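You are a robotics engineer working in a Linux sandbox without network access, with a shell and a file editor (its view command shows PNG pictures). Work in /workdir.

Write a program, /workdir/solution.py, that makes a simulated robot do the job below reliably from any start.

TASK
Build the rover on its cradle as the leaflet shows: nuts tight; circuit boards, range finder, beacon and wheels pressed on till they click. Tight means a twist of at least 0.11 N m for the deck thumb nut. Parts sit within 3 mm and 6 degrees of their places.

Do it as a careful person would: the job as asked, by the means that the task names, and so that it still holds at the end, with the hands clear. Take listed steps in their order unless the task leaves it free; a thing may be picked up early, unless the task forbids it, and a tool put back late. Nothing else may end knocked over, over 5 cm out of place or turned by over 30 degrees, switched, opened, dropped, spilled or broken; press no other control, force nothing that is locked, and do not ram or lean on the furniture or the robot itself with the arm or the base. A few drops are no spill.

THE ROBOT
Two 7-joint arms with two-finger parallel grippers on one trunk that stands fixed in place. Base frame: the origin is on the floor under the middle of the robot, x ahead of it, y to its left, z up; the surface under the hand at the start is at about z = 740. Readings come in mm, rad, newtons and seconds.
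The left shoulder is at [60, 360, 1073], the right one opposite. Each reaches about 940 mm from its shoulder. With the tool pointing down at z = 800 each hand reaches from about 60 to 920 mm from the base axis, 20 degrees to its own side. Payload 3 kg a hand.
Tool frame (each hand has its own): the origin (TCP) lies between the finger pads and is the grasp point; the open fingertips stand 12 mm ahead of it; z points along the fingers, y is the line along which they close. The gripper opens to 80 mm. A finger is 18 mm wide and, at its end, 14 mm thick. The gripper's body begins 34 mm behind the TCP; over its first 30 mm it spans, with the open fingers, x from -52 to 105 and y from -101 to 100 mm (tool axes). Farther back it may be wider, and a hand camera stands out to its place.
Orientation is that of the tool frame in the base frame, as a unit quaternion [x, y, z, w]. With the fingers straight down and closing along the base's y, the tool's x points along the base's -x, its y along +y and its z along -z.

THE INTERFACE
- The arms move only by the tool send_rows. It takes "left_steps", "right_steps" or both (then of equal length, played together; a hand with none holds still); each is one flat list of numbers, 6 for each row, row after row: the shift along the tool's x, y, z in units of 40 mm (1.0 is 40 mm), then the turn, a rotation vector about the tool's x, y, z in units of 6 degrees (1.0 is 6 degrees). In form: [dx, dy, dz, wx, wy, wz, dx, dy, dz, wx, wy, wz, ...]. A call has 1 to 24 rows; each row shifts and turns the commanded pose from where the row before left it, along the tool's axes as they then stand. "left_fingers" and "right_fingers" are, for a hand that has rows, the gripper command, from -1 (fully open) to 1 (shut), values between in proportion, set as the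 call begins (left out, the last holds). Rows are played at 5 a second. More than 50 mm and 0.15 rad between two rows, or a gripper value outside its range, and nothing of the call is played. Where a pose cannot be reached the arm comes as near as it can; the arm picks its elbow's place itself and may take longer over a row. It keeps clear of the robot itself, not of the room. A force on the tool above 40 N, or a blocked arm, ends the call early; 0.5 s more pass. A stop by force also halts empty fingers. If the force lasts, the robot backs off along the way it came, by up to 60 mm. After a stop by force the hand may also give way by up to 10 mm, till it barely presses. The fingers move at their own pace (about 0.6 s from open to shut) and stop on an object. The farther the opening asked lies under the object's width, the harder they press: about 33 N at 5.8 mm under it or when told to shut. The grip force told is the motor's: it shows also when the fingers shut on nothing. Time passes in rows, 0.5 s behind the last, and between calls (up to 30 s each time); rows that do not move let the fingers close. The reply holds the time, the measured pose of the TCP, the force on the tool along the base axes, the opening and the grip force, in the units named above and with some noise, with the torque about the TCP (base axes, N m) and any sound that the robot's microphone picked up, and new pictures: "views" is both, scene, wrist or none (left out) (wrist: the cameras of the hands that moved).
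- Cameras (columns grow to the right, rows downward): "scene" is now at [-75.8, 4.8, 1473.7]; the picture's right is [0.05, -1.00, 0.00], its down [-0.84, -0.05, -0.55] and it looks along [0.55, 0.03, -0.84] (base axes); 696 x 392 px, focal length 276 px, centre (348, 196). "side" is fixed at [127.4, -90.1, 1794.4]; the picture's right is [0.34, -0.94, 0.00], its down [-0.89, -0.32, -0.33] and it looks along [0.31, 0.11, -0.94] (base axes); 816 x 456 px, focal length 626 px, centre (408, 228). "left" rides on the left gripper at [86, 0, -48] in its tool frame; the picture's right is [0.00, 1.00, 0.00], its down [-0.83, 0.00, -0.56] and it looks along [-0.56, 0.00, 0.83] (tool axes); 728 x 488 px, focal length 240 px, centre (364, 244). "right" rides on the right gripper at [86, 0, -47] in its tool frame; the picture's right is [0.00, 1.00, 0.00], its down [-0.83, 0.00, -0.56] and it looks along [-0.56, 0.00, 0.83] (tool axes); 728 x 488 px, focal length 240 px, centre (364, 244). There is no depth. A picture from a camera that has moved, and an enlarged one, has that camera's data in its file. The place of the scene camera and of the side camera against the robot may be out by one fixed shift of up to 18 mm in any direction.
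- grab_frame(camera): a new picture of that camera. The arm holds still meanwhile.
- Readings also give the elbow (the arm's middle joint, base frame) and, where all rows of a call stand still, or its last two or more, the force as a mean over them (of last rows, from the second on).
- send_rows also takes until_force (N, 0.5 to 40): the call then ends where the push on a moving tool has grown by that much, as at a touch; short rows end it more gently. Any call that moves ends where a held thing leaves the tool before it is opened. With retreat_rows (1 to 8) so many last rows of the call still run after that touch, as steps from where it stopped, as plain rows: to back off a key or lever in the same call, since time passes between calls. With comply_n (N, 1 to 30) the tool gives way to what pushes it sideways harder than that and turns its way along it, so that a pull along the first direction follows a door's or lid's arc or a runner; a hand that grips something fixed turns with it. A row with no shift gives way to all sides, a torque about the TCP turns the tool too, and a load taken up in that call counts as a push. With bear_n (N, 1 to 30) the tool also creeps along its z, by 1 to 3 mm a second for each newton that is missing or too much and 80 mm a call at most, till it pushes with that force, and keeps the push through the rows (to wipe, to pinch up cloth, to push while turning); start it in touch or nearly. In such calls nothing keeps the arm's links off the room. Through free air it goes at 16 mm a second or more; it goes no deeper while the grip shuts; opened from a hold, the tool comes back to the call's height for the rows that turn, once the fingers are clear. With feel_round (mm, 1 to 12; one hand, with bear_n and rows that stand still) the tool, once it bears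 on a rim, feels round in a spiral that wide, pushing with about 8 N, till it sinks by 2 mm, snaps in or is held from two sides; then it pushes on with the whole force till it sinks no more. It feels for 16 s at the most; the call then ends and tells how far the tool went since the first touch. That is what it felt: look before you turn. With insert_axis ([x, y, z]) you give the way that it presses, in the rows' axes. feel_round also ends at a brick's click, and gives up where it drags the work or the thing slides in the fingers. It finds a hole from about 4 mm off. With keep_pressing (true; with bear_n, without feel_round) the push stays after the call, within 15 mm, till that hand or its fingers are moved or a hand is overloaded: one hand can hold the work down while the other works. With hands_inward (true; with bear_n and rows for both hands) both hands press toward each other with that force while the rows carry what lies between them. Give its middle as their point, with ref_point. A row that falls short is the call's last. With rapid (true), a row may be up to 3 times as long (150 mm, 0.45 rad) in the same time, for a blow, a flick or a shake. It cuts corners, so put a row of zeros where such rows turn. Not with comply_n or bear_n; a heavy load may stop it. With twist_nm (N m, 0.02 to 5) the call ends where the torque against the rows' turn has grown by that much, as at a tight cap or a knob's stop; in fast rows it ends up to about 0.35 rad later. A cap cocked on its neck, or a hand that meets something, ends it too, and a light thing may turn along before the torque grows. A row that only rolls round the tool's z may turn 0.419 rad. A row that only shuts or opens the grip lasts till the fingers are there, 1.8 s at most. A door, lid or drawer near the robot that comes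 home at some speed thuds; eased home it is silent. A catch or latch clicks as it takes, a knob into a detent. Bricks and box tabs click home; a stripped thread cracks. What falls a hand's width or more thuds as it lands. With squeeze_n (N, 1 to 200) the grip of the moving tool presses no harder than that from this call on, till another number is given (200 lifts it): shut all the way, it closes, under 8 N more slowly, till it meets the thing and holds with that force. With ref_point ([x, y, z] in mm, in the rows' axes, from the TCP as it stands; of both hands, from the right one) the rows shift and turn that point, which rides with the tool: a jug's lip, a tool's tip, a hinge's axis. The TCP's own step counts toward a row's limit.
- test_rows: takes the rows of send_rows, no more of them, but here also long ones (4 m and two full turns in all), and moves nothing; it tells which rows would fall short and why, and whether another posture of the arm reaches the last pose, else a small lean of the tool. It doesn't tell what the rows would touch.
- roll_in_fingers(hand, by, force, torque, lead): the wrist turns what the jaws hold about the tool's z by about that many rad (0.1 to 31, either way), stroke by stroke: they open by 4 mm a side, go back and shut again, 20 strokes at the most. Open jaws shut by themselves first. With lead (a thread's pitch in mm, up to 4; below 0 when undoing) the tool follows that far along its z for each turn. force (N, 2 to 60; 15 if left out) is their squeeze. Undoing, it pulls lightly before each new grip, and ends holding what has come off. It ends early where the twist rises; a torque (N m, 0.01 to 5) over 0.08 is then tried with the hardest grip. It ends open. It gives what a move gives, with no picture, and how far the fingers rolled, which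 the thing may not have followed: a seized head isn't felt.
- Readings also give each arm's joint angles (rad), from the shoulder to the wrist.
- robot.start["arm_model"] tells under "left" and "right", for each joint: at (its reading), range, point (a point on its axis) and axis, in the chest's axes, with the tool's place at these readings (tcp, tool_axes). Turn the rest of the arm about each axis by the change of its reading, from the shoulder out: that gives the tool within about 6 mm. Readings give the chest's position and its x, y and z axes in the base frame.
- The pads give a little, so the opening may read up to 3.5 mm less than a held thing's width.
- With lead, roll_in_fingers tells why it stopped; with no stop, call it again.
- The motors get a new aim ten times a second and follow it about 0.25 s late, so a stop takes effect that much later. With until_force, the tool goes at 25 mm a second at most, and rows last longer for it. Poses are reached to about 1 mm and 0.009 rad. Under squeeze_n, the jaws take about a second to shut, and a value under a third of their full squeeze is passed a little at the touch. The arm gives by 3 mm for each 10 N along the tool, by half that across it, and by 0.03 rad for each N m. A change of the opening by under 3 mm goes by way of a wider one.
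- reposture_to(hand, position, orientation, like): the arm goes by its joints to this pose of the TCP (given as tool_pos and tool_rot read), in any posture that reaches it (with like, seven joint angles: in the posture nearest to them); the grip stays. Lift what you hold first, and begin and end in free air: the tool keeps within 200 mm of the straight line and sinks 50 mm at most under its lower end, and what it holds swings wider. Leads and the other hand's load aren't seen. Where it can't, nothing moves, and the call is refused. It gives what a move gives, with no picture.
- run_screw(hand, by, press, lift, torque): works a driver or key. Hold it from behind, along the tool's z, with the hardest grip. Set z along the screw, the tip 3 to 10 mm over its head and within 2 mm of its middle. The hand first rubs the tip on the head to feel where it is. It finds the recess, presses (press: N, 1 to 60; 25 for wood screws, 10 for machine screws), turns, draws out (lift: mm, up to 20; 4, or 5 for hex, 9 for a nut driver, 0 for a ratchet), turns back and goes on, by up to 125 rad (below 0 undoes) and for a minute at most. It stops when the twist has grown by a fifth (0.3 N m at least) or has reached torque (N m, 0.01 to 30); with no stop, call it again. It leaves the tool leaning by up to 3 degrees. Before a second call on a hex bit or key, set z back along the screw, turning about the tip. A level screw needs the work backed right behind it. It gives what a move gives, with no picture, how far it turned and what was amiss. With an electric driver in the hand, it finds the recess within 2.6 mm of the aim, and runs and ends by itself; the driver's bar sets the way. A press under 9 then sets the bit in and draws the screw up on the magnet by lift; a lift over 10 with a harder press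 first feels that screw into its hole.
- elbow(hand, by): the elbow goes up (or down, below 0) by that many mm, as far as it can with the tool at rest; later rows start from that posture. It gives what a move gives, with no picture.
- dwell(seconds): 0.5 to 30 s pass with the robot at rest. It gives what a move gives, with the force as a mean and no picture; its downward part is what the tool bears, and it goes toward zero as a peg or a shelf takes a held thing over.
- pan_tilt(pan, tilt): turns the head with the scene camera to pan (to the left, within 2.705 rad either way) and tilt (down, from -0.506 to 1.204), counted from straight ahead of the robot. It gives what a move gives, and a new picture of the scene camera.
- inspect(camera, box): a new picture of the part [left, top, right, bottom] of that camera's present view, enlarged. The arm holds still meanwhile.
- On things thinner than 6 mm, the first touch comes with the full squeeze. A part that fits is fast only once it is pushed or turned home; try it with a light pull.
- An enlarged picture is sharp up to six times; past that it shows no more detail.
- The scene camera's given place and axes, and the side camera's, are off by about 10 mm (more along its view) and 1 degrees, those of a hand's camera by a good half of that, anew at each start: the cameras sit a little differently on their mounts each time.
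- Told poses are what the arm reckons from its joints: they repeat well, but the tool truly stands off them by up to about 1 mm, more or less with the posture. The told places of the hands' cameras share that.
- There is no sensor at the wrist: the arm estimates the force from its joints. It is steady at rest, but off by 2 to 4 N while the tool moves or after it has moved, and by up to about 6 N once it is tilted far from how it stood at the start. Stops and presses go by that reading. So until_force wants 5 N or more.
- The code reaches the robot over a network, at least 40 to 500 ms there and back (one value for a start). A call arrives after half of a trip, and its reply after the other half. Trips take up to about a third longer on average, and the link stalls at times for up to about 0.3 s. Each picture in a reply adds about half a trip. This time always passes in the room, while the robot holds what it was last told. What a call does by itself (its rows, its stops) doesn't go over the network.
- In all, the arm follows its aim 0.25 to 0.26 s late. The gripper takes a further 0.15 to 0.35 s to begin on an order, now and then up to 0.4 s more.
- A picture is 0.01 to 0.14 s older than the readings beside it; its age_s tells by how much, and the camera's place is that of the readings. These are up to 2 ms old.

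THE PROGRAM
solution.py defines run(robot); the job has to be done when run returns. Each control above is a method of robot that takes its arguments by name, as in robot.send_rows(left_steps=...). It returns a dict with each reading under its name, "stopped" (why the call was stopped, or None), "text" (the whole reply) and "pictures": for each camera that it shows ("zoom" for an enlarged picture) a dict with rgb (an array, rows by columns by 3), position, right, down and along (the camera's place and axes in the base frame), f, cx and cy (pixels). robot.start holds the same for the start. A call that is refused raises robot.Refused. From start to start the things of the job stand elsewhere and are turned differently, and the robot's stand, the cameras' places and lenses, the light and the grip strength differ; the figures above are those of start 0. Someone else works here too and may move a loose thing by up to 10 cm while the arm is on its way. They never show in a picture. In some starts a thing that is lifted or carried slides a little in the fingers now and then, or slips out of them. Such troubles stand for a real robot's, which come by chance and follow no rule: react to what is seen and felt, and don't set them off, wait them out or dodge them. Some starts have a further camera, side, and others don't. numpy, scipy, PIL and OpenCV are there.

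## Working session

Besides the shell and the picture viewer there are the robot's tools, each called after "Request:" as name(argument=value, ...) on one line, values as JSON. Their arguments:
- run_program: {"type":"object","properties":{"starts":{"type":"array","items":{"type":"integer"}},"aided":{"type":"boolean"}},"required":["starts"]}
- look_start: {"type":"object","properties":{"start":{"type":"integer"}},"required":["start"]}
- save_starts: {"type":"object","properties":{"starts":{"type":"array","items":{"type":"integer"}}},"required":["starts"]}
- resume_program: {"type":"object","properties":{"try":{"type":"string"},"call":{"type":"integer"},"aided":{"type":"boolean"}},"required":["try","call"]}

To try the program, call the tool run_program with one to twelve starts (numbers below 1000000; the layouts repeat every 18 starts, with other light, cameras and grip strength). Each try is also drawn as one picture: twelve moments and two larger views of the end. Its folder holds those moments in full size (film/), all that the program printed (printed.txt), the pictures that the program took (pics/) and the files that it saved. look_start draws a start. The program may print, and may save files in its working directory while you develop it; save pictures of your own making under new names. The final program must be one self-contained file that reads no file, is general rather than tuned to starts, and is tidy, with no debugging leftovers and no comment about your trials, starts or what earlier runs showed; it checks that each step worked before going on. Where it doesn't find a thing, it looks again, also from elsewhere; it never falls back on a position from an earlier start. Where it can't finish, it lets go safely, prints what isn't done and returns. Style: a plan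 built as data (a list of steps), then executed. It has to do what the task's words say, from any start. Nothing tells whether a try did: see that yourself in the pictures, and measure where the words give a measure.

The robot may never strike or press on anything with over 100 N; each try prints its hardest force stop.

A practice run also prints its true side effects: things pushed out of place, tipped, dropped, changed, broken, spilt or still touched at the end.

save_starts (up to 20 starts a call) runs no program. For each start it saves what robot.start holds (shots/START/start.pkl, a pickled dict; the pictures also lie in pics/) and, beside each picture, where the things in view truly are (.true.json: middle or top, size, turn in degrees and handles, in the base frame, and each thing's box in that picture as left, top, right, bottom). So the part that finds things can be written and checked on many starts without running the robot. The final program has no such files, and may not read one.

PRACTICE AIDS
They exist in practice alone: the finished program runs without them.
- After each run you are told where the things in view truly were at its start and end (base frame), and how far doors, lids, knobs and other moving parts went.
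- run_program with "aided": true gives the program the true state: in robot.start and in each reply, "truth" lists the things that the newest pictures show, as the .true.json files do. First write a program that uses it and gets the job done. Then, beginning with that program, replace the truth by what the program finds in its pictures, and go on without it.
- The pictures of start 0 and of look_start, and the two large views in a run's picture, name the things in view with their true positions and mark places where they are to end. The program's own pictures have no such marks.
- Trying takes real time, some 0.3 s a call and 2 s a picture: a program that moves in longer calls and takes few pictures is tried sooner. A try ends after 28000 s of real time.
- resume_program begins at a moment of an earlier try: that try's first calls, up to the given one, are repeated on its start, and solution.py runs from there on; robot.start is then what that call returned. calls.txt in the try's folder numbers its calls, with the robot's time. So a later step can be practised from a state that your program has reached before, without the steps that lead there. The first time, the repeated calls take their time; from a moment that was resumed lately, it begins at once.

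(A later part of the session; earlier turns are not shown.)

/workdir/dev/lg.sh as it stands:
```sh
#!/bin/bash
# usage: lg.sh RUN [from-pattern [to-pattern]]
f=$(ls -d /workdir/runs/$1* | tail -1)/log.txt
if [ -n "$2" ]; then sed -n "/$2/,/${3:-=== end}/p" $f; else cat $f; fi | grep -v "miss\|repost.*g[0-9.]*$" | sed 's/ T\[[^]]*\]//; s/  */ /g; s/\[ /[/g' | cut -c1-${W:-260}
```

```bash
cd /workdir && W=200 dev/lg.sh 015_start109 "=== left wheel" | grep -v "^ spot [a-z]* v\[[0-9, ]*\]$" | head -50; echo; for s in 102 103 104 107; do W=150 dev/lg.sh 015_start$s "=== left wheel" | grep "rover v\|refit .* motor\|snap\|plan" | head -14 | cut -c1-150; echo; done
```

```text
=== left wheel after call 363 real 3085s cpu 76s
 plan left wheel direct=True w=59 take [741.97 102.27 779.83] [180. -0.2 90.1] leave [728.81 15.55 790.03] [179.9 -0.9 89.6] q=[0.48 1.02 -0. 1.22 -0.02 0.91 -1.09] 0.1s
#366 1201s send_r l 1 {'left_fingers': -0.65} -> [741.4, 102.2, 889.8] F[0.1, -0.7, -0.5] w66.0 g0.1
 spot wheel v[367] | 0.57 [739.3 98.34 777.8 ] [90.4 -0.2 0. ]
 plan left wheel direct=True w=59 take [739.3 102.32 779.87] [180. -0.4 90. ] leave [728.81 15.55 790.03] [179.9 -0.9 89.6] q=[0.48 1.02 -0. 1.22 -0.02 0.91 -1.09] 0.1s
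#368 1203s send_r l 3 -> [740.1, 103.0, 819.9] F[-0.2, -0.2, -0.9] w66.0 g0.0
 refit wheel v[367, 369] s=0.48 d=[0.07 0.03 0.93] [-0. -2.8 -0. ]
#370 1204s send_r l 1 -> [739.4, 101.1, 803.6] F[1.1, 0.7, -0.4] w66.0 g0.0
#371 1206s send_r l 1 {'until_force': 8} -> [738.9, 103.2, 779.8] F[-1.9, -0.9, -2.0] w66.0 g0.1
#372 1207s send_r l 1 {'left_fingers': 1.0} -> [739.1, 103.2, 780.0] F[-0.6, 0.7, -2.0] w58.8 g42.4
#373 1208s send_r l 3 -> [738.8, 103.1, 839.2] F[0.3, -0.9, -1.5] w58.8 g41.8
#375 1212s send_r l 1 -> [728.9, 28.2, 824.7] F[0.1, 0.5, -3.3] w58.8 g42.0
 refit wheel v[376] s=0.49 d=[-0.05 -0.03 0.71] [0. -0.2 -0.1]
 rover v[376] s=0.47 d=[0.09 -1.39 -0.09] [-0.2 -0.1 -0.1] at [677.77 -53.71 774.83] [-0.1 0. 0. ]
 refit left motor v[376] s=0.44 d=[0. 0.26 -0.08] [-0. -0. -0.]
#377 1213s send_r l 2 -> [728.9, 30.0, 788.8] F[-0.8, 0.0, -2.5] w58.8 g41.8
 refit wheel v[378] s=0.41 d=[0.01 -0.02 0.03] [0.2 0.1 0.1]
 rover v[376, 378] s=0.41 d=[-0.11 0.19 0.15] [-0.1 -0. -0.3] at [677.66 -53.52 774.98] [-0.3 0. -0.3]
 refit left motor v[376, 378] s=0.25 d=[0.19 0.22 -0.16] [-0. -0. -0.1]
#379 1215s send_r l 1 -> [730.2, 28.1, 787.4] F[0.3, 0.2, -2.0] w58.8 g42.3
#380 1218s send_r l 8 {'until_force': 8} -> [730.6, 16.5, 788.4] F[-0.2, 1.5, -1.6] w58.8 g41.7 heard: snap STOP<row 8 (left hand): the force on the tool changed by as much as was asked> KEY heard
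#381 1219s send_r l 1 {'left_fingers': -0.6} -> [730.0, 16.5, 788.5] F[-0.5, -0.3, -2.5] w63.6 g0.0
#382 1220s send_r l 2 -> [729.5, 16.7, 834.2] F[0.3, -1.0, -2.4] w63.6 g0.0
 rover v[383] s=0.23 d=[0. 0. 0.] [0. 0. 0.] at [677.66 -53.52 774.98] [-0.3 0. -0.3]
 refit wheel v[383] s=0.24 d=[0.21 1.48 0.07] [-1.2 0.5 0.1]
 !! TROUBLE the part is not home
#384 1221s send_r l 2 -> [729.8, 16.2, 874.4] F[-1.4, -0.9, -1.3] w63.6 g0.1
 plan left wheel direct=True w=59 take [729.72 16.04 789.58] [180. 0.6 89.2] leave [729.5 14.49 789.59] [179.7 -0.6 89.1] q=[0.48 1.02 -0. 1.22 -0.01 0.91 -1.1 ] 0.1s
#386 1225s send_r l 8 {'left_fingers': -0.65} -> [729.6, 16.4, 899.8] F[-1.2, 0.3, -1.6] w65.8 g0.0
 !! TROUBLE the part is not where it was
#390 1231s send_r l 1 {'left_fingers': -1.0} -> [648.6, 236.0, 1071.6] F[0.0, -1.2, -0.9] w79.7 g0.1
#398 1241s send_r r 1 {'right_fingers': -1.0} -> [646.2, -343.1, 1070.9] F[0.0, -0.1, -1.2] w79.7 g0.0
 spot wheel v[392, 393] | 0.44 [738.72 -202. 778.96] [89.9 -1.1 0.2]
 spot spacer v[392, 393] | 0.34 [465.4 -67.69 746.55] [-179.3 68.4 179.5]
 plan right wheel direct=True w=59 take [738.71 -197.99 779.66] [180. -0.1 -89.8] leave [729.5 14.49 789.59] [-179.7 0.6 -90.9] q=[0.51 1.07 0. 1.12 0.01 0.94 -1.05] 0.1s
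#405 1268s send_r r 1 {'right_fingers': -0.65} -> [738.9, -197.7, 889.7] F[0.6, -0.4, -0.8] w65.5 g0.0
 spot wheel v[406] | 0.57 [739.25 -203.33 778.66] [90.3 0.7 0.1]
 plan right wheel direct=True w=59 take [739.25 -199.29 779.71] [180. 0.3 -89.9] leave [729.5 14.49 789.59] [-179.7 0.6 -90.9] q=[0.51 1.07 0. 1.12 0.01 0.94 -1.05] 0.1s
#407 1270s send_r r 3 -> [739.4, -199.6, 819.9] F[-0.4, 0.6, -0.2] w65.5 g0.0
 refit wheel v[406, 408] s=0.42 d=[0.14 0.3 1.06] [0. -2.2 -0.1]
#409 1272s send_r r 1 -> [739.1, -199.2, 803.0] F[0.0, -0.4, -0.8] w65.5 g0.0
#410 1273s send_r r 1 {'until_force': 8} -> [738.9, -198.9, 780.4] F[-0.4, 0.7, 0.0] w65.5 g0.1
#411 1275s send_r r 1 {'right_fingers': 1.0} -> [738.8, -198.9, 780.2] F[-0.4, 0.5, 0.2] w58.8 g41.8
#412 1276s send_r r 3 -> [738.8, -198.7, 839.9] F[0.2, -0.5, -1.0] w58.8 g41.9
#416 1280s send_r r 1 -> [732.6, 31.7, 836.6] F[3.1, 9.4, 28.6] w59.0 g42.0
 refit wheel v[417] s=0.46 d=[-0.05 0.49 1.89] [10.3 -0.1 0.2]
 rover v[417] s=0.09 d=[0. 0. 0.] [0. 0. 0.] at [677.66 -53.52 774.98] [-0.3 0. -0.3]
#418 1282s send_r r 3 -> [735.7, 32.8, 839.5] F[1.5, 2.2, 6.3] w58.8 g42.0 stops so far: 1, the hardest at 51 N STOP<row 2 (right hand): the force on the tool passed its limit at 51 N (the readings ar
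 !! TROUBLE stopped in row 2 (right hand): the force on the tool passed its limit at 51 N (the readings are from after the stop); the commanded pose is now the measured one
#419 1283s send_r r 2 -> [732.7, 31.9, 870.2] F[-0.2, 0.1, -1.3] w58.8 g41.5 stops so far: 1, the hardest at 51 N KEY stops so far

 plan left wheel direct=True w=59 take [589.8 104.52 779.27] [180. -0.2 90.3] leave [581.79 17.24 789.29] [179.6 -0.8 89.4] q=[0.58 0.66 -0. 1.91 -0.0
 plan left wheel direct=True w=59 take [590.14 104.12 779.28] [180. -0.2 90.1] leave [581.79 17.24 789.29] [179.6 -0.8 89.4] q=[0.58 0.66 -0. 1.91 -0.
 rover v[408] s=0.54 d=[-0.73 -0.55 -0.23] [-0.1 0.2 0. ] at [529.11 -51.58 774. ] [0.1 -0.1 -0.6]
 refit left motor v[408] s=0.00 d=[0. 0. 0.] [0. 0. 0.]
 rover v[408, 410] s=0.49 d=[-0.09 -0.03 -0.12] [0. -0.1 0.2] at [529.01 -51.61 773.88] [0.1 -0.1 -0.4]
 refit left motor v[408, 410] s=0.49 d=[-0.21 -0.26 0.24] [0.1 0.1 0.1]
 rover v[415] s=0.54 d=[-0.03 -0.15 -0.11] [-0. 0. -0.3] at [528.98 -51.76 773.77] [0.1 -0.1 -0.6]
 refit left motor v[415] s=0.00 d=[0. 0. 0.] [0. 0. 0.]
 rover v[415, 417] s=0.51 d=[-0.42 -0.43 -0.18] [0. 0.1 -0.1] at [528.56 -52.19 773.59] [0.1 -0. -0.7]
 refit left motor v[415, 417] s=0.49 d=[-0.04 -0.19 0.13] [0. 0.1 0.1]
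#419 1280s send_r l 9 {'until_force': 8} -> [580.3, 17.4, 788.9] F[0.6, 1.7, -0.9] w59.0 g21.3 heard: snap STOP<row 9 (left hand): the force on the to
 rover v[422] s=0.44 d=[0.38 0.83 0.7 ] [-0.4 0. 0.4] at [528.94 -51.36 774.29] [-0.2 0. -0.3]
 refit left motor v[422] s=0.61 d=[-0.09 -0.02 -0. ] [-0. -0. 0.]
 plan right wheel direct=True w=59 take [590.54 -203.7 782.41] [180. 10.3 -89.9] leave [579.86 -120.28 788.91] [180. 9.2 -90.1] q=[0.43 0.54 0. 2.15 0

 plan left wheel direct=True w=59 take [591.04 153.47 779.87] [180. -0. 90.1] leave [574.77 67.33 789.46] [179.7 -0.5 90. ] q=[0.52 0.59 -0. 2.04 -0.0
 plan left wheel direct=True w=59 take [585.11 153.78 779.89] [180. -0.2 90.2] leave [574.77 67.33 789.46] [179.7 -0.5 90. ] q=[0.52 0.59 -0. 2.04 -0.
 rover v[432] s=0.57 d=[-0.14 0.13 0.24] [-0. 0.2 0.3] at [523.68 -1.32 775.21] [-0. 0.1 0.2]
 refit left motor v[432] s=0.55 d=[0.36 -0.09 0. ] [-0. -0. -0.]
 rover v[432, 434] s=0.50 d=[0.25 0.28 0.2 ] [0. -0.1 0. ] at [523.93 -1.03 775.41] [-0. -0. 0.2]
 refit left motor v[432, 434] s=0.44 d=[-0.02 -0.31 0.25] [0.1 0.1 0.1]
 rover v[440] s=0.56 d=[0. -1.14 -0.93] [0. -0. -0.1] at [523.93 -2.18 774.48] [0. -0. 0.1]
 refit left motor v[440] s=0.63 d=[-0.1 0.05 0. ] [0. 0. -0.]
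 rover v[440, 442] s=0.46 d=[-0.35 -0.18 -0.02] [-0.1 0.2 -0.1] at [523.58 -2.36 774.46] [-0.1 0.1 -0. ]
 refit left motor v[440, 442] s=0.37 d=[0. 0.04 0.01] [-0. -0. -0.]
 rover v[447] s=0.55 d=[0.78 0.2 0.47] [0. -0.1 0.1] at [524.36 -2.15 774.93] [-0. 0. 0.1]
 refit left motor v[447] s=0.61 d=[0.11 -0.01 0. ] [-0. -0. -0.]
 rover v[447, 449] s=0.46 d=[-0.12 0.59 0.17] [0. -0.1 -0.1] at [524.24 -1.57 775.1 ] [0. -0.1 -0. ]
 refit left motor v[447, 449] s=0.43 d=[-0.08 -0.43 0.35] [0. 0.1 0.1]

 plan right wheel direct=True w=59 take [741.12 2.48 780.04] [-180. 0. -89.8] leave [732.08 -82.52 789.89] [-179.8 0.5 -90.1] q=[0.39 0.92 0. 1.41 0.0
 plan right wheel direct=True w=59 take [742.56 2.47 780.12] [-180. 0.4 -90.1] leave [732.08 -82.52 789.89] [-179.8 0.5 -90.1] q=[0.39 0.92 0. 1.41 0.
 rover v[465] s=0.51 d=[0.38 -0.58 0.28] [0.1 -0. 0.3] at [680.82 -151.79 775.69] [0.2 -0.1 0.2]
 refit left motor v[465] s=0.00 d=[0. 0. 0.] [0. 0. 0.]
 rover v[465, 467] s=0.37 d=[-0.1 -0.05 -0.04] [-0.1 0.1 0.2] at [680.72 -151.85 775.65] [0.1 0. 0.4]
 refit left motor v[465, 467] s=0.00 d=[0. 0. 0.] [0. 0. 0.]
#469 1534s send_r r 8 {'until_force': 8} -> [731.8, -83.8, 788.9] F[3.1, 5.1, 1.7] w59.0 g23.4 heard: snap STOP<row 8 (right hand): the force on the t
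 rover v[472] s=0.49 d=[-0. 0.1 -0.75] [0.2 -0.1 -0.1] at [680.72 -151.75 774.9 ] [0.3 -0.1 0.3]
 refit left motor v[472] s=0.00 d=[0. 0. 0.] [0. 0. 0.]
 plan right wheel direct=True w=59 take [741.47 -304.35 780.07] [180. -0.5 -90. ] leave [732.56 -220.3 789.09] [-180. -0.2 -89.3] q=[0.2 0.81 -0. 1.62
 plan right wheel direct=True w=59 take [742.33 -305.33 779.98] [-180. 0.3 -90.1] leave [732.56 -220.3 789.09] [-180. -0.2 -89.3] q=[0.2 0.81 -0. 1.62
 rover v[485] s=0.55 d=[-0.09 0.64 1. ] [-0.2 0. -0. ] at [680.62 -151.11 775.9 ] [0.1 -0.1 0.3]
 refit right motor v[485] s=0.57 d=[0.1 0.06 -0. ] [0. -0. -0.]
 rover v[485, 487] s=0.47 d=[-0.55 0.64 -0.25] [0.1 -0.1 -0. ] at [680.07 -150.47 775.65] [0.2 -0.2 0.2]

 plan right wheel direct=True w=59 take [690.02 3.59 779.81] [-180. -0.1 -90. ] leave [680.53 -83.43 788.77] [179.5 0.7 -90.6] q=[0.42 0.79 0. 1.66 0.
 plan right wheel direct=True w=59 take [690.1 2.35 779.84] [-180. 0.2 -90.3] leave [680.53 -83.43 788.77] [179.5 0.7 -90.6] q=[0.42 0.79 0. 1.66 0.02
 rover v[372] s=0.52 d=[0.13 -0.5 0.52] [-0.3 -0.3 0.1] at [628.6 -151.54 775.41] [-0.4 0.1 -0.3]
 refit left motor v[372] s=0.00 d=[0. 0. 0.] [0. 0. 0.]
 rover v[372, 374] s=0.46 d=[0.15 -0.02 0.11] [-0.1 -0.1 -0.1] at [628.75 -151.56 775.52] [-0.4 -0. -0.4]
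 refit left motor v[372, 374] s=0.00 d=[0. 0. 0.] [0. 0. 0.]
#376 1232s send_r r 8 {'until_force': 8} -> [681.1, -84.0, 790.6] F[1.5, 4.0, 0.3] w58.8 g41.3 heard: snap KEY heard
 rover v[379] s=0.38 d=[0.24 0.17 -0.25] [0.1 -0. -0.1] at [628.99 -151.39 775.27] [-0.3 -0.1 -0.5]
 refit left motor v[379] s=0.00 d=[0. 0. 0.] [0. 0. 0.]
 plan right wheel direct=True w=59 take [691.4 -303.19 779.98] [-180. -0.3 -90. ] leave [678.92 -220.15 790.58] [179.8 -0.1 -90.4] q=[0.22 0.68 -0. 1.
 plan right wheel direct=True w=59 take [689.62 -304.68 780.17] [-180. -1.3 -90.3] leave [678.92 -220.15 790.58] [179.8 -0.1 -90.4] q=[0.22 0.68 -0. 1
 rover v[392] s=0.49 d=[0.15 0.25 0.4 ] [0. 0.1 0. ] at [629.14 -151.14 775.67] [-0.3 0. -0.5]
 refit right motor v[392] s=0.00 d=[0. 0. 0.] [0. 0. 0.]
 rover v[392, 394] s=0.40 d=[-0.1 0.22 -0.21] [0. -0. 0.1] at [629.04 -150.92 775.46] [-0.2 0. -0.4]
```

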